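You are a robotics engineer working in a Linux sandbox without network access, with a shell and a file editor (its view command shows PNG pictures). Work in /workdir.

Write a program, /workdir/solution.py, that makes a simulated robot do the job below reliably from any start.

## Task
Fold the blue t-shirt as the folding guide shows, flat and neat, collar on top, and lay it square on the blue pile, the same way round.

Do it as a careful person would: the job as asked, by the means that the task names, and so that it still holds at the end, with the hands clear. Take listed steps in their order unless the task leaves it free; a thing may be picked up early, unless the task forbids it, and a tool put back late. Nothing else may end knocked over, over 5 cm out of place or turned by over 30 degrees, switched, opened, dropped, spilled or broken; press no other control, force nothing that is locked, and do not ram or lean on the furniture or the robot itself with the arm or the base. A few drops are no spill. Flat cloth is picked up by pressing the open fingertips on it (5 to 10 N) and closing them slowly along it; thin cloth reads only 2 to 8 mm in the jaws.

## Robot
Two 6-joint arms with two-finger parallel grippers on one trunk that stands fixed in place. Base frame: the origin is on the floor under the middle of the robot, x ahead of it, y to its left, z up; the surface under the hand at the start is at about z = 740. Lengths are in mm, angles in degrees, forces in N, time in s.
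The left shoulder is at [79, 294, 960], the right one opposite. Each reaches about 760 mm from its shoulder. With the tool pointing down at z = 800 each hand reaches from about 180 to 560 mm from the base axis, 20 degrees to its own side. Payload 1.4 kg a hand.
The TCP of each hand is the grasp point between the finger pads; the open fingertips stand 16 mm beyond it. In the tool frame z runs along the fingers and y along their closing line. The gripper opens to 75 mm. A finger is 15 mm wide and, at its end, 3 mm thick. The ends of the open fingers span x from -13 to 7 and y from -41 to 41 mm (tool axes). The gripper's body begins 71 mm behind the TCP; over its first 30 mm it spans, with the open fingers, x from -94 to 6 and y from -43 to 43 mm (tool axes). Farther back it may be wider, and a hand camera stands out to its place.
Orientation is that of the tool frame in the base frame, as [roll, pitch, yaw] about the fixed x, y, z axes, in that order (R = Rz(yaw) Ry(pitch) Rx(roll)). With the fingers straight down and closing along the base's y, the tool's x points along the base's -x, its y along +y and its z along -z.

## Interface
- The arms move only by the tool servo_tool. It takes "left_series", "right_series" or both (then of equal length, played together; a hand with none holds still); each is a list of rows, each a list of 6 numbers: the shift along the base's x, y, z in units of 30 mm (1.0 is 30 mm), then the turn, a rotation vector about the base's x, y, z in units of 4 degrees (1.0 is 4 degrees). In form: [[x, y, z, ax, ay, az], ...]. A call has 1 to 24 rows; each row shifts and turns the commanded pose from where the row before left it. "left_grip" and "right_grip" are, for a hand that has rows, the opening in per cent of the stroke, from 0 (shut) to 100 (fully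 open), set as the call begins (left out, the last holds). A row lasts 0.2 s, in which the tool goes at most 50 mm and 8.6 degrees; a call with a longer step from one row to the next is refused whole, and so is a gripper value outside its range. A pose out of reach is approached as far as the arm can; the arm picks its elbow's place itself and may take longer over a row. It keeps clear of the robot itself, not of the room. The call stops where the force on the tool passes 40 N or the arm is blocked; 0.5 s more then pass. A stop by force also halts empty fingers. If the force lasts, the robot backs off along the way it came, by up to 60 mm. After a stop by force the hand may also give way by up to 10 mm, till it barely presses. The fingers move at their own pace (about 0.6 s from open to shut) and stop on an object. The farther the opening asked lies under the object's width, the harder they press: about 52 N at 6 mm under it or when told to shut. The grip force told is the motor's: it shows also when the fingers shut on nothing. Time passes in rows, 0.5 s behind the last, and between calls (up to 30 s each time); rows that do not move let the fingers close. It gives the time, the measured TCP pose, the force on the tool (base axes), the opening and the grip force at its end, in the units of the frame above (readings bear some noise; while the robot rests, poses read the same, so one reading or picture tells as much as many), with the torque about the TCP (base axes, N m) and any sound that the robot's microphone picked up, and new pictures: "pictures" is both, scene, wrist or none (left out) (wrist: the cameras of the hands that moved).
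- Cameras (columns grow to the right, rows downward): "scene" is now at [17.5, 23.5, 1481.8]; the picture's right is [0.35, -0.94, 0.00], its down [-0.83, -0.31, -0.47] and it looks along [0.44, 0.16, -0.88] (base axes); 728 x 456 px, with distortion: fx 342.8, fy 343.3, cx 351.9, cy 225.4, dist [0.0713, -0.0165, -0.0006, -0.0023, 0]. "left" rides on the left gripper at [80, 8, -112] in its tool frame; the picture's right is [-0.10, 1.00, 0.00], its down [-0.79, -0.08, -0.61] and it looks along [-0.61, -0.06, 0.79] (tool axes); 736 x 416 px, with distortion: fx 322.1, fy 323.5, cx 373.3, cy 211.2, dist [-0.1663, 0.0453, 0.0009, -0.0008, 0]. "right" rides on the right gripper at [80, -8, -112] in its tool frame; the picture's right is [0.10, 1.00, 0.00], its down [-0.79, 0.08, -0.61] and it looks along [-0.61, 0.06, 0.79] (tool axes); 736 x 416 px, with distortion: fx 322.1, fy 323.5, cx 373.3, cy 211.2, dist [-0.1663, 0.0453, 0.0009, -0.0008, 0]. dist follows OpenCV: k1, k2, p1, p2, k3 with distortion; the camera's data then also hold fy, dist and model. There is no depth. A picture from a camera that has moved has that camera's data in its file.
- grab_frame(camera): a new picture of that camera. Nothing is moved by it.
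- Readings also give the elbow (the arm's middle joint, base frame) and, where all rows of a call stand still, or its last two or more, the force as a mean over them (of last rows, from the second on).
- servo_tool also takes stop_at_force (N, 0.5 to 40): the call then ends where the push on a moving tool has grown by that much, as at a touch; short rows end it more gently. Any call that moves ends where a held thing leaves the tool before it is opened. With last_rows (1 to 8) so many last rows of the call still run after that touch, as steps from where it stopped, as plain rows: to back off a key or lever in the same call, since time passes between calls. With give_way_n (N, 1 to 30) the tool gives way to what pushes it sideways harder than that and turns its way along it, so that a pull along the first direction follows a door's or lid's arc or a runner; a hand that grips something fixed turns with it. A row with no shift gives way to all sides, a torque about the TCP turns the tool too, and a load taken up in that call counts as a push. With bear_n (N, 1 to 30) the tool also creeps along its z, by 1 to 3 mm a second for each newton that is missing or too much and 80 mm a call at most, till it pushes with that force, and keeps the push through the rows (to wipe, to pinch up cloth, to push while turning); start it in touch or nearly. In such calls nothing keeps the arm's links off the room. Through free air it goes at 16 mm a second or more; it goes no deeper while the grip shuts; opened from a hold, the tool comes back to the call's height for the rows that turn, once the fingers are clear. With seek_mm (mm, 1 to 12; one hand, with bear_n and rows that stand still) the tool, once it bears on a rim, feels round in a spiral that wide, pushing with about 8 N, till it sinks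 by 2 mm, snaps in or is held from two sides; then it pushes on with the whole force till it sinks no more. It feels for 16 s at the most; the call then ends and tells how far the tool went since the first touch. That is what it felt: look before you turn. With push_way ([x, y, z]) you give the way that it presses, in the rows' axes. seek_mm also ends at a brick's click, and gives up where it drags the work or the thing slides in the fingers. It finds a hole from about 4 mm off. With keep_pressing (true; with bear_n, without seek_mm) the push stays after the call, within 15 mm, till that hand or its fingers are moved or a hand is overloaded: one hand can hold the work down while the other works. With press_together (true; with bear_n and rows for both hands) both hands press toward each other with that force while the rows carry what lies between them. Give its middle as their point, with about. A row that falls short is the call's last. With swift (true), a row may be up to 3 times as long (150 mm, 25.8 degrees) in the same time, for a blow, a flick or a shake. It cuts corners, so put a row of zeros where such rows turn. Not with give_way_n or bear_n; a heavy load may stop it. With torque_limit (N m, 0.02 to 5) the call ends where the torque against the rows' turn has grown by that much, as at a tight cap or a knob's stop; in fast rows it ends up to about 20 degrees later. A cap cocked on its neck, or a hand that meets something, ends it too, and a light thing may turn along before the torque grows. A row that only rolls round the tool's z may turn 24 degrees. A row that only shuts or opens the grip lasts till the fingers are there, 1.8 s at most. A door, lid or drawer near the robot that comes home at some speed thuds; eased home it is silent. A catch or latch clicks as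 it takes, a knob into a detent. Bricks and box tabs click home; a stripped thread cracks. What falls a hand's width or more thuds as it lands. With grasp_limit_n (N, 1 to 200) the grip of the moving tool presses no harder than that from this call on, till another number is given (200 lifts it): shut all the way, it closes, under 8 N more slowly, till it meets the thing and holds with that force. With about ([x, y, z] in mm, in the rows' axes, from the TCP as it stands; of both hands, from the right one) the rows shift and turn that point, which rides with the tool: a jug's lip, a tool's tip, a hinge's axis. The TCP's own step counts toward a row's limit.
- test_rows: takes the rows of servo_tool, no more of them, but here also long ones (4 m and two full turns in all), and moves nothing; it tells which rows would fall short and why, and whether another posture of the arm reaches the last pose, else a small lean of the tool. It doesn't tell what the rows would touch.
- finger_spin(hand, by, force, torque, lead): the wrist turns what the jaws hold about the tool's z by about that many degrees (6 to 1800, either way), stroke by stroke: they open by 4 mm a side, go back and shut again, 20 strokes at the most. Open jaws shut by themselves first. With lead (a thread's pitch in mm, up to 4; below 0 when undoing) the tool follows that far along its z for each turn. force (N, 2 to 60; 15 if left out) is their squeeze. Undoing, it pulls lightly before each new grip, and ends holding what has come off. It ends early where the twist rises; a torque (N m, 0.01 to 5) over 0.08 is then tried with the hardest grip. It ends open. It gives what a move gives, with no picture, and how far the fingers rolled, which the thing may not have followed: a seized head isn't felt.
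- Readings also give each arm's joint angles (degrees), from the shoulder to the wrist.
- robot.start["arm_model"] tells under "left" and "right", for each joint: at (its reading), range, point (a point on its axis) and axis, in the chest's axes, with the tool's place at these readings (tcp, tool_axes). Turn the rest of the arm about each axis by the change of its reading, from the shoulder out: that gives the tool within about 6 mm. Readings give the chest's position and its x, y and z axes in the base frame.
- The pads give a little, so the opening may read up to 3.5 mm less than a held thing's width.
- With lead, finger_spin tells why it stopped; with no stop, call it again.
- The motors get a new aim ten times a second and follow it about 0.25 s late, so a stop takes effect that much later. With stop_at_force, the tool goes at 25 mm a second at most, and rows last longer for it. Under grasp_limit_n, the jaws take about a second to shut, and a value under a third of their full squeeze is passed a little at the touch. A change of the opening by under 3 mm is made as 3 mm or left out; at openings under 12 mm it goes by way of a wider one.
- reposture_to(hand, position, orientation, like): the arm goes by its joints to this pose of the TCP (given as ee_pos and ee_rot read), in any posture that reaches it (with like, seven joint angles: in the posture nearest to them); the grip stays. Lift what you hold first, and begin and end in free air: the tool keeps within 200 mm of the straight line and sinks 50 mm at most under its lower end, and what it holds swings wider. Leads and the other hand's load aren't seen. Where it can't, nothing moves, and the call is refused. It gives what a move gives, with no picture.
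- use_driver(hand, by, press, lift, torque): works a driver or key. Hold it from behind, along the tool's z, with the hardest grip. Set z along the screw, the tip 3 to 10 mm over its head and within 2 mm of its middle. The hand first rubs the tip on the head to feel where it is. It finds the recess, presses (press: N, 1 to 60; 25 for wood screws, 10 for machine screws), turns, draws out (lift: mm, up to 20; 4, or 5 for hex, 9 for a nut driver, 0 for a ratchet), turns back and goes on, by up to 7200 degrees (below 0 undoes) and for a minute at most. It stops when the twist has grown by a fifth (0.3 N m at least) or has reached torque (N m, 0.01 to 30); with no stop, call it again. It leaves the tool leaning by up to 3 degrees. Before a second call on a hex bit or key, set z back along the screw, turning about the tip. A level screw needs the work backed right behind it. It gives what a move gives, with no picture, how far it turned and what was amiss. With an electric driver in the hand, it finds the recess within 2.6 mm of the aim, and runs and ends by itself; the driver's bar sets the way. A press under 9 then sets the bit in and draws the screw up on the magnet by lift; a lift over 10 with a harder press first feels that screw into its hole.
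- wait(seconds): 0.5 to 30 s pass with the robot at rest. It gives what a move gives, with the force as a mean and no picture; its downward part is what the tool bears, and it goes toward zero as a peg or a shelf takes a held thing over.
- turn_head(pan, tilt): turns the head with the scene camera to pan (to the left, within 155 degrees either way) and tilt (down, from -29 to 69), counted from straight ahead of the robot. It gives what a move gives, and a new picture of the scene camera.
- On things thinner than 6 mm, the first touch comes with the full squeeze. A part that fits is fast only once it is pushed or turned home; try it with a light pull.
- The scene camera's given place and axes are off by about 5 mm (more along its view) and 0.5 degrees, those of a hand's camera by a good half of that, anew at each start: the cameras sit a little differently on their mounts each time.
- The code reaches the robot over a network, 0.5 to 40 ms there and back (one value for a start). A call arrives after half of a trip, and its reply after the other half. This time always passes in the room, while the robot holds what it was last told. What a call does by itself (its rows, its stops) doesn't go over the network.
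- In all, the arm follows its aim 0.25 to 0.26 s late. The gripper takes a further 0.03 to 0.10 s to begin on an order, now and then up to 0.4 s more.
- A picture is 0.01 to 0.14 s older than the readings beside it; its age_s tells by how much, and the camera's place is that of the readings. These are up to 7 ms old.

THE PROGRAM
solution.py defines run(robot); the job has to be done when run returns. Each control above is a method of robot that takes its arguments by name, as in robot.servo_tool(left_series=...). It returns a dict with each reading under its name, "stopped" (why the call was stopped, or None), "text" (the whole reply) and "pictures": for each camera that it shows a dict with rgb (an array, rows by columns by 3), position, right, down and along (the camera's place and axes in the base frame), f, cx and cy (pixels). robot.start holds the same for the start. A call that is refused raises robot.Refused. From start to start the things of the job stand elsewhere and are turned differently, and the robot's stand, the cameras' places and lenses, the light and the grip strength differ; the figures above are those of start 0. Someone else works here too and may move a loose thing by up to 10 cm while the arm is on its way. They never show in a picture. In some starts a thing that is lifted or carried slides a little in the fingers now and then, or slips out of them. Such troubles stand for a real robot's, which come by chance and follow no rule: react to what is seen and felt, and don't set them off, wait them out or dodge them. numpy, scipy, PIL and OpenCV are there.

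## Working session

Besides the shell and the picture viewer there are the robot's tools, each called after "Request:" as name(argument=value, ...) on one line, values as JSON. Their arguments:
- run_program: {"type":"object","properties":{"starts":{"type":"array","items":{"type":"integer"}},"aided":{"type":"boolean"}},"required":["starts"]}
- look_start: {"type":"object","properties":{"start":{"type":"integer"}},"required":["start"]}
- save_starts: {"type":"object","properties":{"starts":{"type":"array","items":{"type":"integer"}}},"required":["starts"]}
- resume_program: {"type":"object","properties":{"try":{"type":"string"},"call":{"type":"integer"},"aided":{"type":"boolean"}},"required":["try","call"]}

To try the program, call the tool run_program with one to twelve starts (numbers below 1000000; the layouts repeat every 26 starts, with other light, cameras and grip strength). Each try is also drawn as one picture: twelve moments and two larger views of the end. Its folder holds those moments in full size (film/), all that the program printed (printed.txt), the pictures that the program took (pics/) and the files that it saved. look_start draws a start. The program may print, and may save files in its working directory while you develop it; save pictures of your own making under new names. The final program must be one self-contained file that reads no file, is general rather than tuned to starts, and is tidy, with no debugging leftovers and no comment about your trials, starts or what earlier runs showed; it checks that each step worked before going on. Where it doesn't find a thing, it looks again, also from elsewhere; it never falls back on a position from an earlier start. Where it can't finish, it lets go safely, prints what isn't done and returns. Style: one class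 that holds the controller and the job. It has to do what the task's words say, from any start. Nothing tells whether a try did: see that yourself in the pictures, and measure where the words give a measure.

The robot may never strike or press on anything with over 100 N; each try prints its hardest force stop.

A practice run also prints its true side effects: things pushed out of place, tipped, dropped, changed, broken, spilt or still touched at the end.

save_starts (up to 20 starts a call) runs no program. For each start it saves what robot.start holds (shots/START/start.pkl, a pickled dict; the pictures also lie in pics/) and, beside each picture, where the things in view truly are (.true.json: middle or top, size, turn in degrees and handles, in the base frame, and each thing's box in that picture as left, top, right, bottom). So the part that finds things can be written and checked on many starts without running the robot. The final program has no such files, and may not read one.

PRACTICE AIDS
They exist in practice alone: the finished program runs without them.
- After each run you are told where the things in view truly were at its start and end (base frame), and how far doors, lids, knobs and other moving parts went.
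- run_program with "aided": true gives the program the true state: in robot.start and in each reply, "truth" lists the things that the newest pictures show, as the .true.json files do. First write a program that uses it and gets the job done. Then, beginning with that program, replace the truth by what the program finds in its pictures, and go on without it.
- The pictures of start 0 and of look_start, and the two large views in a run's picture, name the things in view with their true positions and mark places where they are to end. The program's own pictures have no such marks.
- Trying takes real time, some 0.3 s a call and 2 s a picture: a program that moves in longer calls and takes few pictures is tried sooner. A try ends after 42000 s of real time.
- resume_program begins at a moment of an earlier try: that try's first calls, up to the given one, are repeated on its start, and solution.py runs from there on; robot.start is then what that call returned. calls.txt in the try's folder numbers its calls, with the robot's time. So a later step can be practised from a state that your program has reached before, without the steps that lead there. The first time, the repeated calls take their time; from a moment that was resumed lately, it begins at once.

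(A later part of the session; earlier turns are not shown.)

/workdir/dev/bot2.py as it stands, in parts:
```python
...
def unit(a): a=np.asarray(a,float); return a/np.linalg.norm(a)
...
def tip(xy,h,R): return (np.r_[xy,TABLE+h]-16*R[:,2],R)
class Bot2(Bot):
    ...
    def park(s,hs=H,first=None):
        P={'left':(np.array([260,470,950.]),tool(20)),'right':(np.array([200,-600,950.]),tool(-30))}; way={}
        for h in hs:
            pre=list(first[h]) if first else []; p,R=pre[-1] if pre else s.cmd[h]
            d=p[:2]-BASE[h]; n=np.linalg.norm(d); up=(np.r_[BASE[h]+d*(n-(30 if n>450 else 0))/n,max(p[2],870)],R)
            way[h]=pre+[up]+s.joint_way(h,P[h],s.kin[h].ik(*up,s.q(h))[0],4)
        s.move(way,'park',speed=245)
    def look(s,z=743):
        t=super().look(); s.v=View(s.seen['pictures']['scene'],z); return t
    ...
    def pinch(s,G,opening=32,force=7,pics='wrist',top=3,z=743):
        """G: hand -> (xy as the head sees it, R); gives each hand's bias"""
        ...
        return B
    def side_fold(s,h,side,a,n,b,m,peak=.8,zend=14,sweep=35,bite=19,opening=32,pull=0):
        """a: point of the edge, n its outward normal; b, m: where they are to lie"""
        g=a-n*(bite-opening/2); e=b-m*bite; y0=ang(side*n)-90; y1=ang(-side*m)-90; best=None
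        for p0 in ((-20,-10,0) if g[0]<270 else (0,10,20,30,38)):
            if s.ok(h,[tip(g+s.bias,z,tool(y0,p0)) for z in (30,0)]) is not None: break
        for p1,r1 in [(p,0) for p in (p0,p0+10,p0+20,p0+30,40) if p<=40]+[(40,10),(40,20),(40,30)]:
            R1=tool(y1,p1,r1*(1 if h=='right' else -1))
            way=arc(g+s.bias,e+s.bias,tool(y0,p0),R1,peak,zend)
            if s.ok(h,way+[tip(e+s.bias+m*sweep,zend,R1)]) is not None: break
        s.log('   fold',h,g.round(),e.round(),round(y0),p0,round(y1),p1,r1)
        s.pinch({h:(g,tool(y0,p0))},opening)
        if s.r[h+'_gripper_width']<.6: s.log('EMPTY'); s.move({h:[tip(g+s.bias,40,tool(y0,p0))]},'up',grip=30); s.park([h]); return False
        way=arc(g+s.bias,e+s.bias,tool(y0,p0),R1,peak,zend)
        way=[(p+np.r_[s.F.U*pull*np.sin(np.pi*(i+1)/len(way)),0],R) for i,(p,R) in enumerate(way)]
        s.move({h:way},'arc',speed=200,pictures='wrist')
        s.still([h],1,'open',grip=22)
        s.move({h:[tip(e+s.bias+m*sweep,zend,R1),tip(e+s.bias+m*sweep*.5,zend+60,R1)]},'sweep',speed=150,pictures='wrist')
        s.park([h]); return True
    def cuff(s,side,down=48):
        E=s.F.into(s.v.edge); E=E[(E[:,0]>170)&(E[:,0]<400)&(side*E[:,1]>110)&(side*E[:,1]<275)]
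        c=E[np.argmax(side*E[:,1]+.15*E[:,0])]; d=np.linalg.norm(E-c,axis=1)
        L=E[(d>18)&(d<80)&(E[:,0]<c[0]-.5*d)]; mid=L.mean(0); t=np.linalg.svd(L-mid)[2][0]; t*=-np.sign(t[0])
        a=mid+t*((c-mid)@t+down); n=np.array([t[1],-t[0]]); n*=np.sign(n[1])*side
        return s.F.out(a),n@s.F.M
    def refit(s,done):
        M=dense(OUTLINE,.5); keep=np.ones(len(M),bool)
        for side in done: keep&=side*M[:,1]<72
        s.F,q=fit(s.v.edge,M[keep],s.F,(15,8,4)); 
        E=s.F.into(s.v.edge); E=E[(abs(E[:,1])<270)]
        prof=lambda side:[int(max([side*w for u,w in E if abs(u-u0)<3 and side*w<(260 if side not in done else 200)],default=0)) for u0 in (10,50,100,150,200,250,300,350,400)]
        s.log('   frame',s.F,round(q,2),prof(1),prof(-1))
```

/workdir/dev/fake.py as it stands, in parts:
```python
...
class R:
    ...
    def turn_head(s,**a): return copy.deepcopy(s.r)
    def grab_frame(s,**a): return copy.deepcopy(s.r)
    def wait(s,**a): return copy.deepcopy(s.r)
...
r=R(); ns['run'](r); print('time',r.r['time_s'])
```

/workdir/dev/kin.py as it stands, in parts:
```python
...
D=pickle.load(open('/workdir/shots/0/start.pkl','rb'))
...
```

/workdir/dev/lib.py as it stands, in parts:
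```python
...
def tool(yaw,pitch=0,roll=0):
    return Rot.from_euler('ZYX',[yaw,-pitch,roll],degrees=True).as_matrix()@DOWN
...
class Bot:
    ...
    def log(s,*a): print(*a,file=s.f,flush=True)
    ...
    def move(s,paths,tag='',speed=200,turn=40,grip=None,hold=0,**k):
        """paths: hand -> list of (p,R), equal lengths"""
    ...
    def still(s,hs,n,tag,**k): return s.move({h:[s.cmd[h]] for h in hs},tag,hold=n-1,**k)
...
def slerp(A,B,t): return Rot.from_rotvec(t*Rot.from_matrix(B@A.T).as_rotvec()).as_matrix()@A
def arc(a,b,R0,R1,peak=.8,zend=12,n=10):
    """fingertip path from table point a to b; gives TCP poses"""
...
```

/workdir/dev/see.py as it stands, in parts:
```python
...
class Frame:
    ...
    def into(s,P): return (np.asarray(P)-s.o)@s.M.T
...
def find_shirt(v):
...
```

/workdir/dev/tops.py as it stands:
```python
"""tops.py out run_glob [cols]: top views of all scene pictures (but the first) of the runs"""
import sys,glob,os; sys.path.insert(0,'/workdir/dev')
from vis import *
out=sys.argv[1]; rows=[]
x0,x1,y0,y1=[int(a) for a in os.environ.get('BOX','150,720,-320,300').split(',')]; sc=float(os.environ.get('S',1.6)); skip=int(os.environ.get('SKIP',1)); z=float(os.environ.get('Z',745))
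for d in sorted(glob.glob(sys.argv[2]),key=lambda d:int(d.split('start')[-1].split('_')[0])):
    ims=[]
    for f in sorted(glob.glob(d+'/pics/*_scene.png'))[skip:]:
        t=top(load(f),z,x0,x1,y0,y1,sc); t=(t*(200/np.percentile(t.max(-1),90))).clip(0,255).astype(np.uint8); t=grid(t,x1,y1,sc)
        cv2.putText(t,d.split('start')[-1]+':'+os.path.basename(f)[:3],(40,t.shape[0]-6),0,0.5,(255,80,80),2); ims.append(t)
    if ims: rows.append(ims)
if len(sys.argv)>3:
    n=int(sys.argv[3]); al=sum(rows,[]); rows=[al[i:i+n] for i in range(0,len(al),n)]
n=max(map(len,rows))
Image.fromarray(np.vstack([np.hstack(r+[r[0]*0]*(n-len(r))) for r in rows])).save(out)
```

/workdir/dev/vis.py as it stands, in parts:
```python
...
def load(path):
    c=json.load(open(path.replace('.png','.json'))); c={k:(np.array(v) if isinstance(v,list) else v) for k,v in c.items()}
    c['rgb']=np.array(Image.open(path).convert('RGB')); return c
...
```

```bash
cd /workdir; cat runs/006_start102/calls.txt; cat runs/006_start102/log.txt | cut -c1-260; ls runs/006_start102 runs/006_start102/pics; cat dev/vis.py
```

```text
1 3.2 s servo_tool
2 4.4 s turn_head
3 4.4 s grab_frame
4 7.2 s servo_tool
5 8.2 s servo_tool
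6 9.9 s servo_tool
7 11.6 s servo_tool
8 14.2 s servo_tool
9 15.1 s servo_tool
10 16.4 s servo_tool
11 19.5 s servo_tool
12 19.5 s grab_frame
13 22.6 s servo_tool
14 23.4 s servo_tool
15 25.1 s servo_tool
16 26.0 s servo_tool
17 30.5 s servo_tool
18 31.4 s servo_tool
19 32.8 s servo_tool
20 36.5 s servo_tool
21 36.5 s grab_frame
22 39.9 s servo_tool
23 40.6 s servo_tool
24 42.4 s servo_tool
25 43.3 s servo_tool
26 44.7 s servo_tool
27 48.0 s servo_tool
28 48.0 s grab_frame
29 51.5 s servo_tool
30 52.2 s servo_tool
31 53.9 s servo_tool
32 54.9 s servo_tool
33 58.2 s servo_tool
34 59.1 s servo_tool
35 60.4 s servo_tool
36 64.7 s servo_tool
37 64.7 s grab_frame
1 park l t 3.2 [259.7 469.3 950.9] off [-0.3 -0.7  0.9] [0.2 0.2 0.3] F [-0.6, -0.2, 0.9] w 74.9  real 5 
1 park r t 3.2 [ 199.7 -597.6  950.1] off [-0.3  2.4  0.1] [-0.2  0.2 -0.1] F [-1.2, 2.8, -1.7] w 74.9  real 5 
3 look [{'name': 'blue t-shirt', 'centre': [454.0, -22.0, 742.0], 'corners': [[227.0, 150.0, 742.0], [218.0, -183.0, 742.0], [563.0, -277.0, 743.0], [573.0, 227.0, 742.0]], 'top_z': 750.0, 'own_corners': [[218.0, -183.0, 742.0], [227.0, 150.0, 742.0], [573.0, 
   frame Frame(219.5,-17.0,-0.93) 0.98 [164, 164, 164, 163, 162, 204, 236, 238, 153] [164, 163, 162, 163, 162, 203, 236, 239, 152]
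   fold left [242. 146.] [240.  18.] -1 -20 -1 -20 0
4 over l t 7.2 [246.6 145.2 786.5] off [-1.  -0.4  3.5] [ 0.1 -0.2 -0.3] F [0.6, 0.3, 1.6] w 28.1  real 13 
   refine left [242. 146.] bias [2. 9.] match 0.95
5 near l t 8.2 [248.8 153.7 767.8] off [-1.3 -1.1  3.2] [0.  0.1 0.3] F [-0.6, -1.1, 1.2] w 28.1  real 22 
6 bear l t 9.9 [246.9 153.1 762.9] off [-3.2 -1.7 -1.7] [-0.3  1.   0.4] F [0.5, 0.8, 6.4] w 28.1  real 67 
7 shut l t 11.6 [245.4 152.  763.1] off [-4.7 -2.8 -1.5] [-0.8  1.3  0.6] F [1.2, -0.5, 8.6] w 2.0  real 114 
8 arc l t 14.2 [247.5  28.1 775.4] off [-0.   1.5 -1.6] [ 0.2 -0.3 -0.4] F [-1.2, 1.7, 1.3] w 2.0  real 184 
9 open l t 15.1 [247.4  27.5 775.8] off [-0.1  0.9 -1.2] [ 0.2 -0.3 -0.2] F [-0.5, 1.9, 0.0] w 21.8  real 205 
10 sweep l t 16.4 [246.6  19.8 832.3] off [-0.8  0.7 -4.7] [ 0.4 -0.2 -0.1] F [0.3, -0.9, -1.8] w 21.8  real 239 
11 park l t 19.5 [260.7 469.5 947.1] off [ 0.7 -0.5 -2.9] [ 0.  -0.1  0.3] F [1.4, 1.2, 0.1] w 21.8  real 243 
12 look [{'name': 'blue t-shirt', 'centre': [450.0, -29.0, 744.0], 'corners': [[216.0, -172.0, 742.0], [546.0, -280.0, 743.0], [672.0, 29.0, 742.0], [227.0, 77.0, 753.0]], 'top_z': 766.0, 'own_corners': [[216.0, -172.0, 742.0], [232.0, 20.0, 759.0], [530.0, 20
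   frame Frame(219.9,-4.4,-2.17) 0.95 [81, 84, 84, 86, 99, 183, -234, 169, 114] [166, 166, 165, 165, 165, 205, 237, 240, 153]
   fold left [492. 181.] [534. -57.] 48 0 -33 30 0
13 over l t 22.6 [492.2 190.3 782.2] off [-1.8  0.  -1.8] [ 0.   0.  -0.4] F [-1.8, -0.1, 0.5] w 28.1  real 249 
   refine left [492. 181.] bias [4. 2.] match 0.95
14 near l t 23.4 [493.9 183.8 769.3] off [-3.   0.5 -1.5] [-0.   0.3 -0.3] F [-4.8, 0.8, 0.0] w 28.1  real 250 
15 bear l t 25.1 [494.5 183.4 754.8] off [ -2.4   0.1 -16. ] [-0.1  0.1 -0.2] F [-1.0, 1.8, 7.9] w 28.1  real 281 
16 shut l t 26.0 [497.9 180.3 755.1] off [  1.   -3.  -15.7] [-1.2 -0.6 -0.2] F [-2.7, 0.8, 7.7] w 2.0  real 315 
17 arc l t 30.5 [529.4 -48.4 780.1] off [-2.4  1.8  1.2] [ 0.1 -0.1  0.7] F [-3.8, 2.1, 0.9] w 2.0  real 417 
18 open l t 31.4 [529.5 -48.6 779.4] off [-2.3  1.6  0.5] [ 0.1 -0.1  0.8] F [-3.3, 1.7, 0.3] w 21.8  real 428 
19 sweep l t 32.8 [525.9 -56.5 836.1] off [-1.8 -0.  -2.8] [ 0.1 -0.1  0.5] F [-1.0, 1.9, -2.3] w 21.8  real 439 
20 park l t 36.5 [259.8 471.1 948.6] off [-0.2  1.1 -1.4] [ 0.6 -0.4  0.3] F [2.4, 1.7, 1.3] w 21.8  real 444 
21 look [{'name': 'blue t-shirt', 'centre': [451.0, -50.0, 744.0], 'corners': [[227.0, 76.0, 754.0], [216.0, -172.0, 742.0], [557.0, -273.0, 742.0], [651.0, 52.0, 750.0]], 'top_z': 762.0, 'own_corners': [[216.0, -172.0, 742.0], [234.0, 14.0, 758.0], [539.0, -9
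   frame Frame(219.8,-4.5,-2.16) 0.95 [81, 84, 84, 85, 85, 85, 81, 79, 78] [166, 166, 165, 165, 165, 205, 237, 240, 153]
   fold right [ 254. -169.] [258. -41.] -2 -20 -2 -20 0
22 over r t 39.9 [ 261.9 -165.1  783.9] off [-1.2  2.   0.9] [-0.2 -0.1  0.3] F [0.3, 0.3, 1.3] w 28.5  real 448 
   refine right [ 254. -169.] bias [-1.  0.] match 0.93
23 near r t 40.6 [ 257.6 -167.6  766.5] off [-1.1  2.5 -0.7] [-0.3  0.   0.2] F [-1.0, 0.0, 0.4] w 28.5  real 449 
24 bear r t 42.4 [ 254.2 -166.7  756.2] off [ -4.5   3.4 -11. ] [ 0.1  1.3 -0.3] F [1.3, 0.3, 8.9] w 28.5  real 466 
25 shut r t 43.3 [ 252.7 -165.4  756. ] off [ -6.    4.7 -11.2] [ 0.6  1.9 -0.6] F [0.6, 0.4, 9.5] w 0.0  real 479 
EMPTY
26 up r t 44.7 [ 256.5 -167.5  791.6] off [-1.6  1.6 -3.4] [ 0.2 -0.  -0.1] F [0.8, 0.3, -1.5] w 30.0  real 488 
27 park r t 48.0 [ 199.8 -598.9  946.9] off [-0.2  1.1 -3.1] [-0.2 -0.2 -0.2] F [0.5, 0.3, -0.5] w 30.0  real 492 
28 look [{'name': 'blue t-shirt', 'centre': [449.0, -54.0, 744.0], 'corners': [[223.0, 67.0, 742.0], [219.0, -182.0, 742.0], [556.0, -273.0, 742.0], [649.0, 52.0, 750.0]], 'top_z': 762.0, 'own_corners': [[219.0, -182.0, 742.0], [232.0, 5.0, 758.0], [539.0, -94
   frame Frame(218.8,-13.5,-1.03) 0.85 [81, 83, 85, 86, 86, 85, 81, 79, 77] [166, 164, 163, 162, 161, 189, -81, -79, 147]
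   fold right [ 515. -254.] [536.  21.] -34 0 30 30 0
29 over r t 51.5 [ 514.  -251.2  783.5] off [-0.5  3.  -0.5] [ 0.2 -0.2  0.5] F [-0.5, 0.6, 0.7] w 26.9  real 498 
   refine right [ 515. -254.] bias [ 0. -4.] match 0.93
30 near r t 52.2 [ 514.5 -255.9  769.3] off [-1.2  3.8 -0.2] [ 0.2 -0.   0.1] F [-1.0, 0.7, 1.8] w 26.9  real 499 
31 bear r t 53.9 [ 513.9 -254.9  754.5] off [ -1.8   4.8 -15. ] [ 0.4 -0.   0.2] F [-4.3, -0.3, 8.3] w 26.9  real 511 
32 shut r t 54.9 [ 516.2 -253.2  754.7] off [  0.5   6.5 -14.8] [ 1.1 -0.3  0.1] F [-2.4, 1.0, 8.0] w 2.0  real 525 
33 arc r t 58.2 [526.7  15.6 778.6] off [-2.1  2.6 -0.3] [-0.1  0.2 -0.7] F [-3.2, -2.1, 0.8] w 2.0  real 574 
34 open r t 59.1 [527.6  16.  777.5] off [-1.2  3.  -1.4] [-0.   0.2 -0.6] F [-3.4, -2.2, 1.1] w 21.8  real 585 
35 sweep r t 60.4 [523.9  22.7 834.4] off [-1.2  3.2 -4.5] [ 0.   0.1 -0.3] F [-0.5, 0.3, -1.8] w 21.8  real 593 
36 park r t 64.7 [ 200.  -599.2  947.6] off [ 0.   0.8 -2.4] [-0.1  0.3  0.1] F [1.1, -1.5, 1.0] w 21.8  real 599 
37 look [{'name': 'blue t-shirt', 'centre': [451.0, -27.0, 748.0], 'corners': [[225.0, 67.0, 742.0], [260.0, -170.0, 742.0], [672.0, -81.0, 744.0], [651.0, 48.0, 750.0]], 'top_z': 784.0, 'own_corners': [[260.0, -170.0, 742.0], [233.0, 5.0, 758.0], [540.0, -96.
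   frame Frame(220.3,-14.0,-1.11) 0.82 [80, 84, 86, 85, 85, 83, 81, 77, 74] [116, 147, 113, 94, 91, 89, 86, 84, 77]
runs/006_start102:
calls.txt
film
film.png
log.txt
pics
printed.txt
solution.py

runs/006_start102/pics:
000_left.json
000_left.png
000_right.json
000_right.png
000_scene.json
000_scene.png
002_scene.json
002_scene.png
003_scene.json
003_scene.png
004_left.json
004_left.png
006_left.json
006_left.png
008_left.json
008_left.png
009_left.json
009_left.png
012_left.json
012_left.png
014_scene.json
014_scene.png
015_left.json
015_left.png
017_left.json
017_left.png
019_left.json
019_left.png
020_left.json
020_left.png
023_left.json
023_left.png
026_scene.json
026_scene.png
027_right.json
027_right.png
029_right.json
029_right.png
031_right.json
031_right.png
035_scene.json
035_scene.png
036_right.json
036_right.png
038_right.json
038_right.png
040_right.json
040_right.png
041_right.json
041_right.png
044_right.json
044_right.png
047_scene.json
047_scene.png
import numpy as np, cv2, json
from PIL import Image
def load(path):
    c=json.load(open(path.replace('.png','.json'))); c={k:(np.array(v) if isinstance(v,list) else v) for k,v in c.items()}
    c['rgb']=np.array(Image.open(path).convert('RGB')); return c
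def project(c,P):
    d=np.asarray(P,float)-c['position']; z=d@c['along']; x=d@c['right']/z; y=d@c['down']/z
    k1,k2,p1,p2,k3=c['dist']; r2=x*x+y*y; g=1+k1*r2+k2*r2**2+k3*r2**3
    xd=x*g+2*p1*x*y+p2*(r2+2*x*x); yd=y*g+p1*(r2+2*y*y)+2*p2*x*y
    uv=np.stack([c['f']*xd+c['cx'],c['fy']*yd+c['cy']],-1); uv[(z<=0)|(r2>3.0)]=-1e4
    return uv
def top(c,z=742,x0=100,x1=850,y0=-700,y1=500,s=1.0):
    X,Y=np.meshgrid(np.arange(x1,x0,-s),np.arange(y1,y0,-s),indexing='ij')
    uv=project(c,np.stack([X,Y,np.full(X.shape,z)],-1)).astype(np.float32)
    return cv2.remap(c['rgb'],uv[...,0],uv[...,1],cv2.INTER_CUBIC)
def grid(im,x1,y1,s=1.0,step=50):
    im=im.copy(); h,w=im.shape[:2]; ov=im.copy()
    for x in range(-1000,1500,step):
        r=int(round((x1-x)/s))
        if 0<=r<h:
            cv2.line(ov,(0,r),(w,r),(255,255,255),1)
            if x%100==0: cv2.putText(im,str(x),(2,r-2),0,0.4,(255,255,0),1); cv2.putText(ov,str(x),(2,r-2),0,0.4,(255,255,0),1)
    for y in range(-1000,1500,step):
        q=int(round((y1-y)/s))
        if 0<=q<w:
            cv2.line(ov,(q,0),(q,h),(255,255,255),1)
            if y%100==0: cv2.putText(im,str(y),(q+2,12),0,0.4,(255,255,0),1); cv2.putText(ov,str(y),(q+2,12),0,0.4,(255,255,0),1)
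    return cv2.addWeighted(im,0.8,ov,0.2,0)
```

View /workdir/start0/pics/000_scene.png

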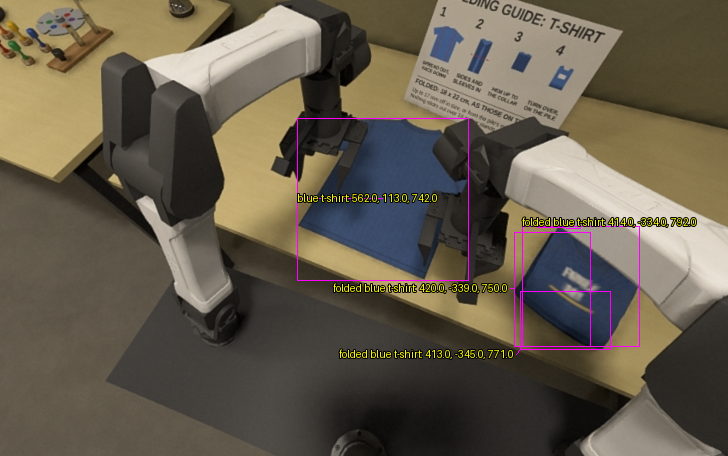

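```bash
cd /workdir; SKIP=1 S=1.6 BOX=160,720,-600,300 python3 dev/tops.py /tmp/a.png 'runs/006_start102' 3; cat shots/24/pics/*scene.true.json 2>/dev/null | head -80 || ls shots/24
```

```text
{"time_s": 0.0, "things": [{"name": "blue t-shirt", "centre": [454.0, -22.0, 742.0], "corners": [[227.0, 150.0, 742.0], [218.0, -183.0, 742.0], [563.0, -277.0, 743.0], [573.0, 227.0, 742.0]], "top_z": 750.0, "own_corners": [[218.0, -183.0, 742.0], [227.0, 150.0, 742.0], [573.0, 227.0, 742.0], [563.0, -277.0, 743.0]], "lies_open": 1.0, "neck": [657.0, -27.0, 742.0], "box": [288, 123, 441, 265]}, {"name": "folded blue t-shirt", "centre": [338.0, -425.0, 792.0], "size": [189.0, 229.0, 21.0], "yaw": -98.0, "tilt": 0, "foot_top_z": [782.0, 802.0], "box": [479, 172, 559, 255]}, {"name": "folded blue t-shirt", "centre": [340.0, -433.0, 771.0], "size": [189.0, 229.0, 21.0], "yaw": -97.0, "tilt": 0, "foot_top_z": [758.0, 783.0], "box": [477, 190, 545, 259]}, {"name": "folded blue t-shirt", "centre": [346.0, -430.0, 750.0], "size": [189.0, 229.0, 21.0], "yaw": -100.0, "tilt": 0, "foot_top_z": [738.0, 762.0], "box": [473, 182, 542, 259]}, {"name": "folding guide", "centre": [756.0, -175.0, 873.0], "size": [420.0, 193.0, 265.0], "yaw": -95.0, "tilt": 0, "foot_top_z": [740.0, 1005.0], "box": [329, -7, 504, 127]}]}
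```

View /tmp/a.png

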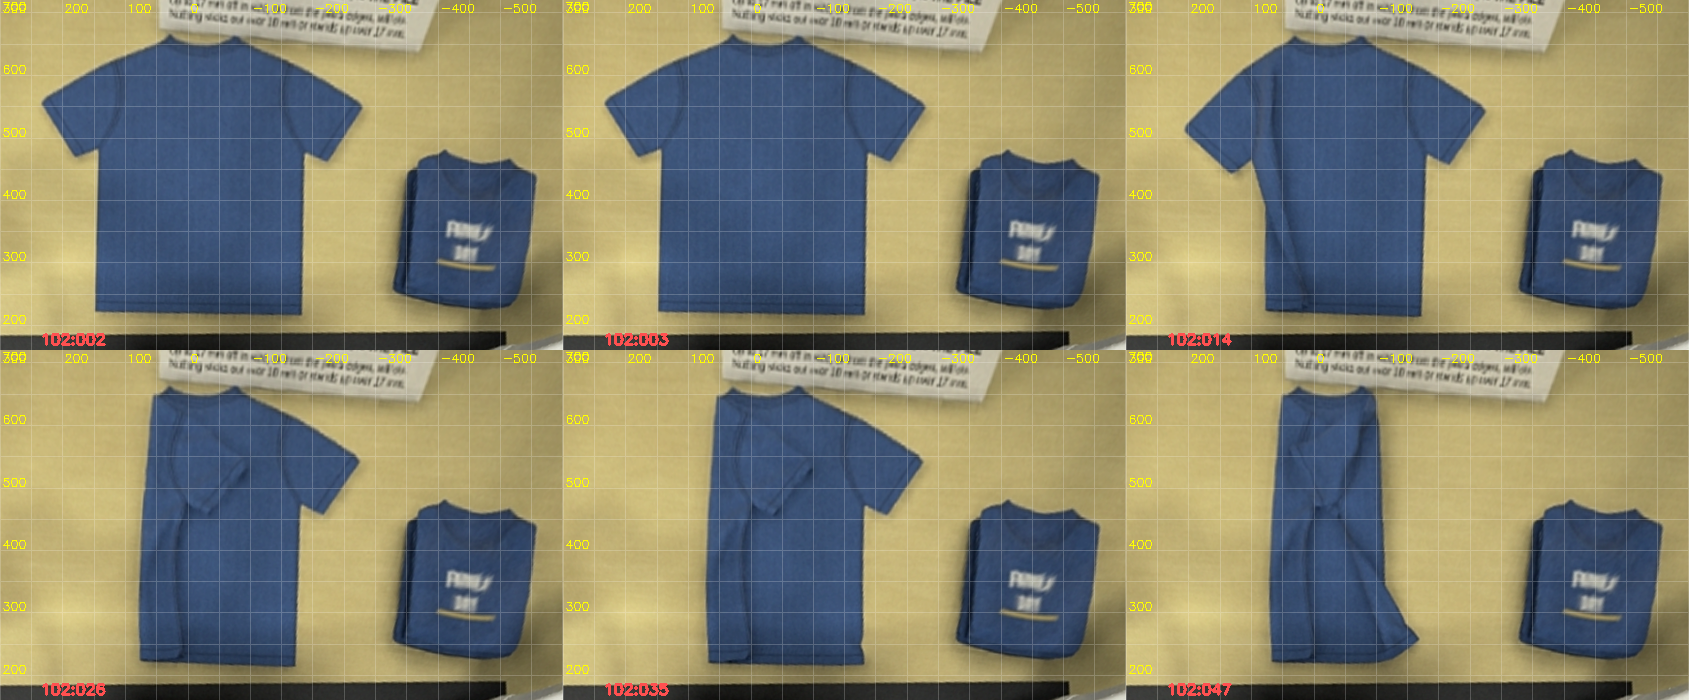

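```bash
cd /workdir; cat > /tmp/reach.py <<'E'
import json,glob,numpy as np
B={'L':np.array([60,300]),'R':np.array([60,-300])}
for s in range(26):
    T=json.load(open(glob.glob(f'shots/{s}/pics/*scene.true.json')[0]))['things']
    t=[x for x in T if x['name']=='blue t-shirt'][0]; c=np.array(t['own_corners'])[:,:2]; o=(c[0]+c[1])/2; d=np.array(t['neck'][:2])-o; U=d/np.linalg.norm(d); V=np.array([-U[1],U[0]])
    F=lambda u,v:o+u*U+v*V
    P=[x for x in T if x['name'].startswith('folded')]; p=max(P,key=lambda x:x['centre'][2]) if P else None
    out=f"{s:2d} hem {o.round()} a {np.degrees(np.arctan2(U[1],U[0])):5.1f} "
    for side in (1,-1):
        a=F(308,side*237); b=F(308,side*(208-237))
        out+=' | '+' '.join(f"{h}:{np.linalg.norm(a-B[h]):.0f}/{np.linalg.norm(b-B[h]):.0f}" for h in B)
    if p:
        a=np.radians(p['yaw']+90); u=np.array([np.cos(a),np.sin(a)]); c=np.array(p['centre'][:2]); e=c+115*u-B['R']
        out+=f" | pile {c} dir {np.degrees(a):.0f} far r {np.linalg.norm(e):.0f} rel {np.degrees(a-np.arctan2(e[1],e[0])):.0f}"
    print(out)
E
python3 /tmp/reach.py; python3 -c "
import pickle;d=pickle.load(open('/workdir/shots/0/start.pkl','rb'));print(d['arm_model']['right'])"
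```

```text
 0 hem [332. 134.] a  -5.2  | L:601/617 R:879/688 | L:703/604 R:582/726 | pile [ 414. -334.] dir -20 far r 468 rel -11
 1 hem [296.  58.] a  15.0  | L:477/574 R:817/678 | L:712/543 R:630/702 | pile [ 438. -241.] dir 5 far r 497 rel -3
 2 hem [180. -71.] a   3.8  | L:427/573 R:637/483 | L:736/534 R:444/509 | pile [ 481. -470.] dir -1 far r 563 rel 17
 3 hem [212. 137.] a   7.5  | L:441/486 R:830/644 | L:606/464 R:546/680 | pile [ 318. -203.] dir 5 far r 388 rel -11
 4 hem [278.  54.] a   3.6  | L:511/586 R:796/630 | L:712/560 R:558/661 | pile [ 449. -331.] dir 25 far r 494 rel 23
 5 hem [210. -70.] a   2.9  | L:461/598 R:657/508 | L:755/561 R:470/533 | pile [ 490. -410.] dir 22 far r 541 rel 29
 6 hem [262. -47.] a   5.7  | L:491/617 R:710/571 | L:767/581 R:534/594 | pile [ 490. -494.] dir -3 far r 580 rel 17
 7 hem [197.  70.] a   2.6  | L:435/509 R:757/570 | L:643/481 R:478/605 | pile [ 377. -356.] dir -14 far r 437 rel -3
 8 hem [196.  44.] a  -8.1  | L:478/546 R:715/514 | L:671/520 R:412/553 | pile [ 400. -483.] dir -29 far r 501 rel -1
 9 hem [264. -72.] a   2.2  | L:518/644 R:693/555 | L:793/609 R:522/578 | pile [ 330. -359.] dir -9 far r 391 rel 2
10 hem [195.  33.] a   7.9  | L:407/511 R:734/563 | L:659/478 R:493/595 | pile [ 292. -367.] dir -1 far r 354 rel 10
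11 hem [248.  44.] a  -1.3  | L:502/575 R:762/583 | L:701/549 R:501/617 | pile [ 410. -320.] dir 6 far r 464 rel 7
12 hem [210.   8.] a  13.3  | L:395/520 R:726/575 | L:677/483 R:525/601 | pile [ 418. -345.] dir -3 far r 476 rel 3
13 hem [250. -24.] a   2.7  | L:492/603 R:718/564 | L:746/570 R:512/591 | pile [ 482. -486.] dir 7 far r 563 rel 25
14 hem [180. 148.] a  -1.8  | L:442/468 R:803/592 | L:580/449 R:467/634 | pile [ 417. -363.] dir 14 far r 470 rel 18
15 hem [222. -20.] a  13.0  | L:409/545 R:709/568 | L:705/506 R:528/591 | pile [ 306. -451.] dir -3 far r 394 rel 21
16 hem [232.  66.] a  -2.2  | L:488/551 R:767/579 | L:673/527 R:485/615 | pile [ 330. -466.] dir 9 far r 411 rel 30
17 hem [195. 158.] a  -1.4  | L:457/477 R:821/611 | L:583/460 R:487/654 | pile [ 330. -279.] dir 6 far r 386 rel 1
18 hem [266.  64.] a   5.7  | L:490/567 R:798/632 | L:695/540 R:559/663 | pile [ 479. -363.] dir 2 far r 537 rel 8
19 hem [212. -78.] a  -1.1  | L:487/617 R:649/496 | L:770/581 R:456/522 | pile [ 329. -523.] dir -29 far r 463 rel 8
20 hem [201. 101.] a   7.3  | L:423/488 R:793/610 | L:619/462 R:519/645 | pile [ 303. -322.] dir 13 far r 355 rel 12
21 hem [247.   6.] a   4.5  | L:477/579 R:740/581 | L:720/548 R:521/609 | pile [ 416. -446.] dir -8 far r 497 rel 11
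22 hem [263. -44.] a   9.8  | L:470/603 R:715/583 | L:758/566 R:552/604 | pile [ 465. -432.] dir -35 far r 537 rel -13
23 hem [198.  34.] a   1.3  | L:441/531 R:726/544 | L:671/501 R:462/578 | pile [ 374. -425.] dir 25 far r 425 rel 35
24 hem [222. -16.] a  -1.4  | L:484/588 R:700/531 | L:728/556 R:466/561 | pile [ 338. -425.] dir -8 far r 416 rel 12
25 hem [209.  15.] a   4.5  | L:438/542 R:723/553 | L:687/510 R:486/584 | pile [ 317. -274.] dir 5 far r 373 rel -1
{'at': [44.9, 18.76, 0.0, 88.88, 72.14, 90.24, 44.61], 'range': [[-148.0, 173.0], [-88.0, 118.0], [0.0, 0.0], [2.0, 175.0], [-88.0, 88.0], [2.0, 178.0], [-118.0, 118.0]], 'point': [[60.0, -300.0, -40.9], [74.1, -285.9, 0.0], [74.1, -285.9, 0.0], [134.3, -226.0, 250.0], [312.6, -48.3, 233.0], [340.8, -20.2, 159.1], [313.0, -48.1, 123.7]], 'axis': [[0.0, 0.0, 1.0], [-0.7058, 0.7084, 0.0], [0.0, 0.0, 0.0], [-0.7058, 0.7084, 0.0], [-0.7058, 0.7084, 0.0], [-0.7084, -0.7058, -0.004], [0.0058, -0.0001, -1.0]], 'slides': [False, False, False, False, False, False, False], 'tcp': [269.7, -48.4, -7.6], 'tool_axes': [[-1.0, -0.005, -0.0058], [-0.005, 1.0, -0.0002], [0.0058, -0.0001, -1.0]]}
```

```bash
cd /workdir/dev; python3 - <<'E'
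s=open('bot2.py').read()
s=s.replace("def side_fold(s,h,side,a,n,b,m,peak=.8,zend=14,sweep=35,bite=19,opening=32,pull=0):","def side_fold(s,h,side,a,n,b,m,peak=.8,zend=22,sweep=15,bite=16,opening=28,pull=0,lean=4):")
s=s.replace("s.pinch({h:(g,tool(y0,p0))},opening)","s.pinch({h:(g,tool(y0,p0,-side*lean))},opening)")
s=s.replace("""        way=arc(g+s.bias,e+s.bias,tool(y0,p0),R1,peak,zend)
        way=[(p+""","""        way=arc(g+s.bias,e+s.bias,tool(y0,p0,-side*lean),R1,peak,zend)
        way=[(p+""")
s=s.replace("(s.F.out(a))","XX")
open('bot2.py','w').write(s)
E
python3 - <<'E'
import sys; sys.path.insert(0,'/workdir/dev')
from kin import *
print(tool(0,0,-10)[:,2], tool(-90,28,0)[:,2], tool(-90,28,10)[:,2],tool(90,28,10)[:,2])
E
cat > e3.py <<'E'
def sides(b,Wh=99,Wc=104):
    b.park(); b.r=b.robot.turn_head(pan=-8,tilt=62); b.n+=1
    b.look(); b.F,q=find_shirt(b.v); b.refit([]); done=[]
    for side,h in ((1,'left'),(-1,'right')):
        for k in range(3):
            F=b.F; ok=b.side_fold(h,side,F(20,side*165),side*F.V,F(20,side*(2*Wh-165)),-side*F.V,lean=4+4*k); b.look(); b.refit(done+[side]*ok)
            if ok: break
        done.append(side)
        for k in range(3):
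            down=35; F=b.F; a,n=b.cuff(side,down); t=unit([250-336,204-256]); u,w=np.array([338,256])+t*down; m=np.array([t[1],side*t[0]])
            ok=b.side_fold(h,side,a,n,F(u,side*(2*Wc-w)),m@F.M,peak=.9,zend=25,lean=4+4*k); b.look(); b.refit(done)
            if ok: break
def run(robot):
    b=Bot2(robot); v=(b.start//26)%6
    sides(b,*[(99,104),(99,104),(97,102),(101,106),(99,104),(99,104)][v])
E
cat lib.py see.py bot2.py e3.py > ../solution.py; python3 fake.py 11 /workdir/runs/006_start102/pics/003_scene.png 2>&1 | tail -5
```

```text
[ 0.         -0.17364818 -0.98480775] [ 8.32667268e-17 -4.69471563e-01 -8.82947593e-01] [ 0.17364818 -0.46233923 -0.86953363] [-0.17364818  0.46233923 -0.86953363]
time 62.90000000000001
```

```bash
cd /workdir/dev; cat > hem.py <<'E'
def hem(b,kind,lean=12,bite=16,opening=30,lift=260,zend=32,sweep=15,back=12,top=8,uend=430):
    F=b.F; E=F.into(b.v.edge); E=E[(E[:,0]>15)&(E[:,0]<60)&(abs(E[:,1])<130)]
    w={1:np.median(E[E[:,1]>0,1]),-1:np.median(E[E[:,1]<0,1])}; b.log('   hem sides',w); G={}; R1={}; D={}; UV={}
    for side,h in ((1,'left'),(-1,'right')):
        if kind=='edge':
            UV[h]=(bite-opening/2,w[side]-side*34); G[h]=(F(*UV[h]),tool(F.a-side*90,28,side*lean)); R1[h]=tool(F.a-side*90,28,-side*back); D[h]=(uend-bite,UV[h][1])
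        if kind=='crease':
            UV[h]=(16,w[side]-side*(bite-opening/2)); G[h]=(F(*UV[h]),tool(F.a,0,-side*lean)); R1[h]=tool(F.a,15,-side*lean); D[h]=(uend-16,UV[h][1])
        if kind=='corner':
            k=bite+8-opening/2; UV[h]=(k*.707,w[side]-side*k*.707); G[h]=(F(*UV[h]),tool(F.a-side*45,15,side*lean)); R1[h]=tool(F.a-side*45,15,-side*0); D[h]=(uend-16,UV[h][1])
        if kind=='one' and side<0:
            UV[h]=(bite-opening/2,0); G[h]=(F(*UV[h]),tool(F.a-side*90,0,side*lean)); R1[h]=tool(F.a-side*90,0,-side*back); D[h]=(uend-bite,0)
    hs=list(G); B=b.pinch(G,opening,top=top,z=746)
    b.log('   widths',[b.r[h+'_gripper_width'] for h in hs])
    P={h:G[h][0]+B[h] for h in hs}
    b.move({h:[tip(P[h]+F.U*8,60,G[h][1]),tip(P[h]+F.U*8,lift,G[h][1])] for h in hs},'lift',speed=150,pictures='wrist')
    t=b.look(); neck=np.array(t['neck'][:2]); F2=Frame(neck-434*F.U,F.a); b.log('   neck',neck,'slid',F.into(neck)-[434,0])
    way={}
    for h in hs:
        e=F2(*D[h]); c=F2(uend/2,D[h][1]); a=P[h]+F.U*8; r=np.linalg.norm(e-c); way[h]=[]
        a0=np.arctan2(lift,(a-c)@F.U); r0=np.hypot(lift,(a-c)@F.U)
        for i in range(1,9):
            th=a0*(1-i/8); rr=r0+(r*.97-r0)*min(1,i/3) if i<8 else r
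            way[h].append(tip(c+(a-c)@F.V*F.V*(1-i/8)+F.U*rr*np.cos(th),rr*np.sin(th)*.9+zend*i/8,slerp(G[h][1],R1[h],i/8)))
        b.log('   ok',h,b.ok(h,way[h]))
    b.move(way,'arc',speed=150,pictures='wrist'); b.look()
    b.still(hs,1,'open',grip=22)
    if kind=='crease': out={h:F.V*(15 if h=='left' else -15) for h in hs}
    else: out={h:F.U*sweep for h in hs}
    b.move({h:[tip(F2(*D[h])+out[h],zend,R1[h]),tip(F2(*D[h])+out[h]*.5,zend+60,R1[h])] for h in hs},'sweep',speed=150,pictures='wrist')
    b.park(hs); b.look()
E
python3 - <<'E'
s=open('e3.py').read()
s+="""    if v==0: hem(b,'edge')
    if v==1: hem(b,'crease')
    if v==2: hem(b,'one')
    if v==3: hem(b,'corner',lean=10)
    if v==4: hem(b,'edge',lean=20,bite=22,opening=40,lift=220)
    if v==5: hem(b,'crease',lean=20,bite=20,opening=36,lift=300)
"""
open('e3.py','w').write(s)
s=open('fake.py').read()
s=s.replace("    def grab_frame(s,**a): return copy.deepcopy(s.r)","    def grab_frame(s,**a): return dict(copy.deepcopy(s.r),truth=[dict(name='blue t-shirt',neck=[520,20,742])])")
open('fake.py','w').write(s)
E
cat lib.py see.py bot2.py hem.py e3.py > ../solution.py; for s in 11 37 63 89 115 141; do python3 fake.py $s /workdir/runs/006_start102/pics/003_scene.png 2>&1 | tail -4; grep -A3 "ok " /tmp/f_start$s/log.txt | grep "ok " ; done
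```

```text
               ~~~~~~^^^^^^^^^^^^^^^^^^^^^^^^
    raise LinAlgError("SVD did not converge")
numpy.linalg.LinAlgError: SVD did not converge
3 look [{'name': 'blue t-shirt', 'neck': [520, 20, 742]}]
12 look [{'name': 'blue t-shirt', 'neck': [520, 20, 742]}]
21 look [{'name': 'blue t-shirt', 'neck': [520, 20, 742]}]
30 look [{'name': 'blue t-shirt', 'neck': [520, 20, 742]}]
39 look [{'name': 'blue t-shirt', 'neck': [520, 20, 742]}]
               ~~~~~~^^^^^^^^^^^^^^^^^^^^^^^^
    raise LinAlgError("SVD did not converge")
numpy.linalg.LinAlgError: SVD did not converge
3 look [{'name': 'blue t-shirt', 'neck': [520, 20, 742]}]
12 look [{'name': 'blue t-shirt', 'neck': [520, 20, 742]}]
21 look [{'name': 'blue t-shirt', 'neck': [520, 20, 742]}]
30 look [{'name': 'blue t-shirt', 'neck': [520, 20, 742]}]
39 look [{'name': 'blue t-shirt', 'neck': [520, 20, 742]}]
unreachable right [497. -40. 878.] [ 32.  67.  26.  81.  84. -51.] 59
unreachable right [508. -83. 882.] [ 28.  66.  26.  82.  84. -50.] 55
unreachable right [ 519. -125.  886.] [ 23.  64.  28.  87.  84. -49.] 46
time 83.40000000000002
3 look [{'name': 'blue t-shirt', 'neck': [520, 20, 742]}]
12 look [{'name': 'blue t-shirt', 'neck': [520, 20, 742]}]
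21 look [{'name': 'blue t-shirt', 'neck': [520, 20, 742]}]
30 look [{'name': 'blue t-shirt', 'neck': [520, 20, 742]}]
39 look [{'name': 'blue t-shirt', 'neck': [520, 20, 742]}]
45 look [{'name': 'blue t-shirt', 'neck': [520, 20, 742]}]
   ok right None
47 look [{'name': 'blue t-shirt', 'neck': [520, 20, 742]}]
51 look [{'name': 'blue t-shirt', 'neck': [520, 20, 742]}]
               ~~~~~~^^^^^^^^^^^^^^^^^^^^^^^^
    raise LinAlgError("SVD did not converge")
numpy.linalg.LinAlgError: SVD did not converge
3 look [{'name': 'blue t-shirt', 'neck': [520, 20, 742]}]
12 look [{'name': 'blue t-shirt', 'neck': [520, 20, 742]}]
21 look [{'name': 'blue t-shirt', 'neck': [520, 20, 742]}]
30 look [{'name': 'blue t-shirt', 'neck': [520, 20, 742]}]
39 look [{'name': 'blue t-shirt', 'neck': [520, 20, 742]}]
               ~~~~~~^^^^^^^^^^^^^^^^^^^^^^^^
    raise LinAlgError("SVD did not converge")
numpy.linalg.LinAlgError: SVD did not converge
3 look [{'name': 'blue t-shirt', 'neck': [520, 20, 742]}]
12 look [{'name': 'blue t-shirt', 'neck': [520, 20, 742]}]
21 look [{'name': 'blue t-shirt', 'neck': [520, 20, 742]}]
30 look [{'name': 'blue t-shirt', 'neck': [520, 20, 742]}]
39 look [{'name': 'blue t-shirt', 'neck': [520, 20, 742]}]
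               ~~~~~~^^^^^^^^^^^^^^^^^^^^^^^^
    raise LinAlgError("SVD did not converge")
numpy.linalg.LinAlgError: SVD did not converge
3 look [{'name': 'blue t-shirt', 'neck': [520, 20, 742]}]
12 look [{'name': 'blue t-shirt', 'neck': [520, 20, 742]}]
21 look [{'name': 'blue t-shirt', 'neck': [520, 20, 742]}]
30 look [{'name': 'blue t-shirt', 'neck': [520, 20, 742]}]
39 look [{'name': 'blue t-shirt', 'neck': [520, 20, 742]}]
```

```bash
cd /workdir/dev; python3 - <<'E'
s=open('hem.py').read()
s=s.replace("w={1:np.median(E[E[:,1]>0,1]),-1:np.median(E[E[:,1]<0,1])};","w={k:(np.median(E[k*E[:,1]>0,1]) if (k*E[:,1]>0).sum()>5 else k*92) for k in (1,-1)};")
s=s.replace("R1[h]=tool(F.a-side*90,0,-side*back); D[h]=(uend-bite,0)","R1[h]=tool(F.a-side*90,25,0); D[h]=(uend-bite,0)")
open('hem.py','w').write(s)
E
cat lib.py see.py bot2.py hem.py e3.py > ../solution.py; for s in 11 37 63 89 115 141; do echo $s; python3 fake.py $s /workdir/runs/006_start102/pics/003_scene.png 2>&1 | tail -7; grep "  ok " /tmp/f_start$s/log.txt ; done
```

```text
11
unreachable left [514.  86. 830.] [ 20.  76.  18.  88.  60. -75.] 5
unreachable left [512.  86. 850.] [ 20.  75.  16.  88.  60. -74.] 24
unreachable right [517. -45. 790.] [ 24.  82.  14.  83.  60. -68.] 3
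unreachable right [515. -45. 810.] [ 24.  80.  14.  85.  60. -68.] 4
unreachable right [512. -45. 830.] [ 24.  76.  19.  85.  60. -68.] 8
unreachable right [510. -45. 850.] [ 24.  71.  23.  85.  60. -68.] 23
time 82.20000000000003
   ok left [ 20.30711424  68.09449518  43.51413752  71.23300884  59.8496248
   ok right [ 24.48125653  71.91506666  35.89247586  71.61306726  59.73099068
37
time 82.00000000000003
   ok left [18.98616008 47.53620401 82.62134944 31.93518915 83.18291827 17.64371398]
   ok right [23.77462451 49.8330109  78.40037397 33.22762087 85.20279676 23.81249517]
63
unreachable right [ 251.   62. 1020.] [ 69.  43.  35.  88. 101. -21.] 49
unreachable right [ 270.   60. 1006.] [ 66.  41.  43.  88. 100. -23.] 14
time 83.40000000000002
   ok right [ 32.79633655  63.74561294  51.28612946  50.46909428  69.39579074
89
time 82.20000000000003
   ok left [ 23.53218373  51.22418998  74.41558486  40.43591343  84.36315382
   ok right [ 27.98995919  54.80980778  67.68202464  43.06747622  85.863238
115
unreachable right [504. -45. 850.] [ 24.  75.  14.  88.  60. -67.] 7
time 81.80000000000003
   ok left [ 20.53380711  65.74783138  48.14612871  68.81796546  59.83859374
   ok right [ 24.76489039  69.05968323  41.57792209  68.62401652  59.73397466
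141
time 82.20000000000003
   ok left [16.12939872 46.87070663 85.78752922 27.65329173 74.5884782  15.32781059]
   ok right [21.06667331 48.35264085 83.20037733 27.17725009 76.90079754 21.71667426]
```

```bash
cd /workdir/dev; python3 - <<'E'
s=open('hem.py').read()
s=s.replace("back=12","back=0").replace("G[h]=(F(*UV[h]),tool(F.a-side*90,0,side*lean)); R1[h]=tool(F.a-side*90,25,0)","G[h]=(F(*UV[h]),tool(F.a-side*90,18,side*lean)); R1[h]=tool(F.a-side*90,30,-8)")
open('hem.py','w').write(s)
E
cat lib.py see.py bot2.py hem.py e3.py > ../solution.py; for s in 11 63 115; do echo $s; python3 fake.py $s /workdir/runs/006_start102/pics/003_scene.png 2>&1 | tail -7;  done
```

```text
11
time 82.20000000000003
63
time 83.40000000000002
115
time 81.80000000000003
```

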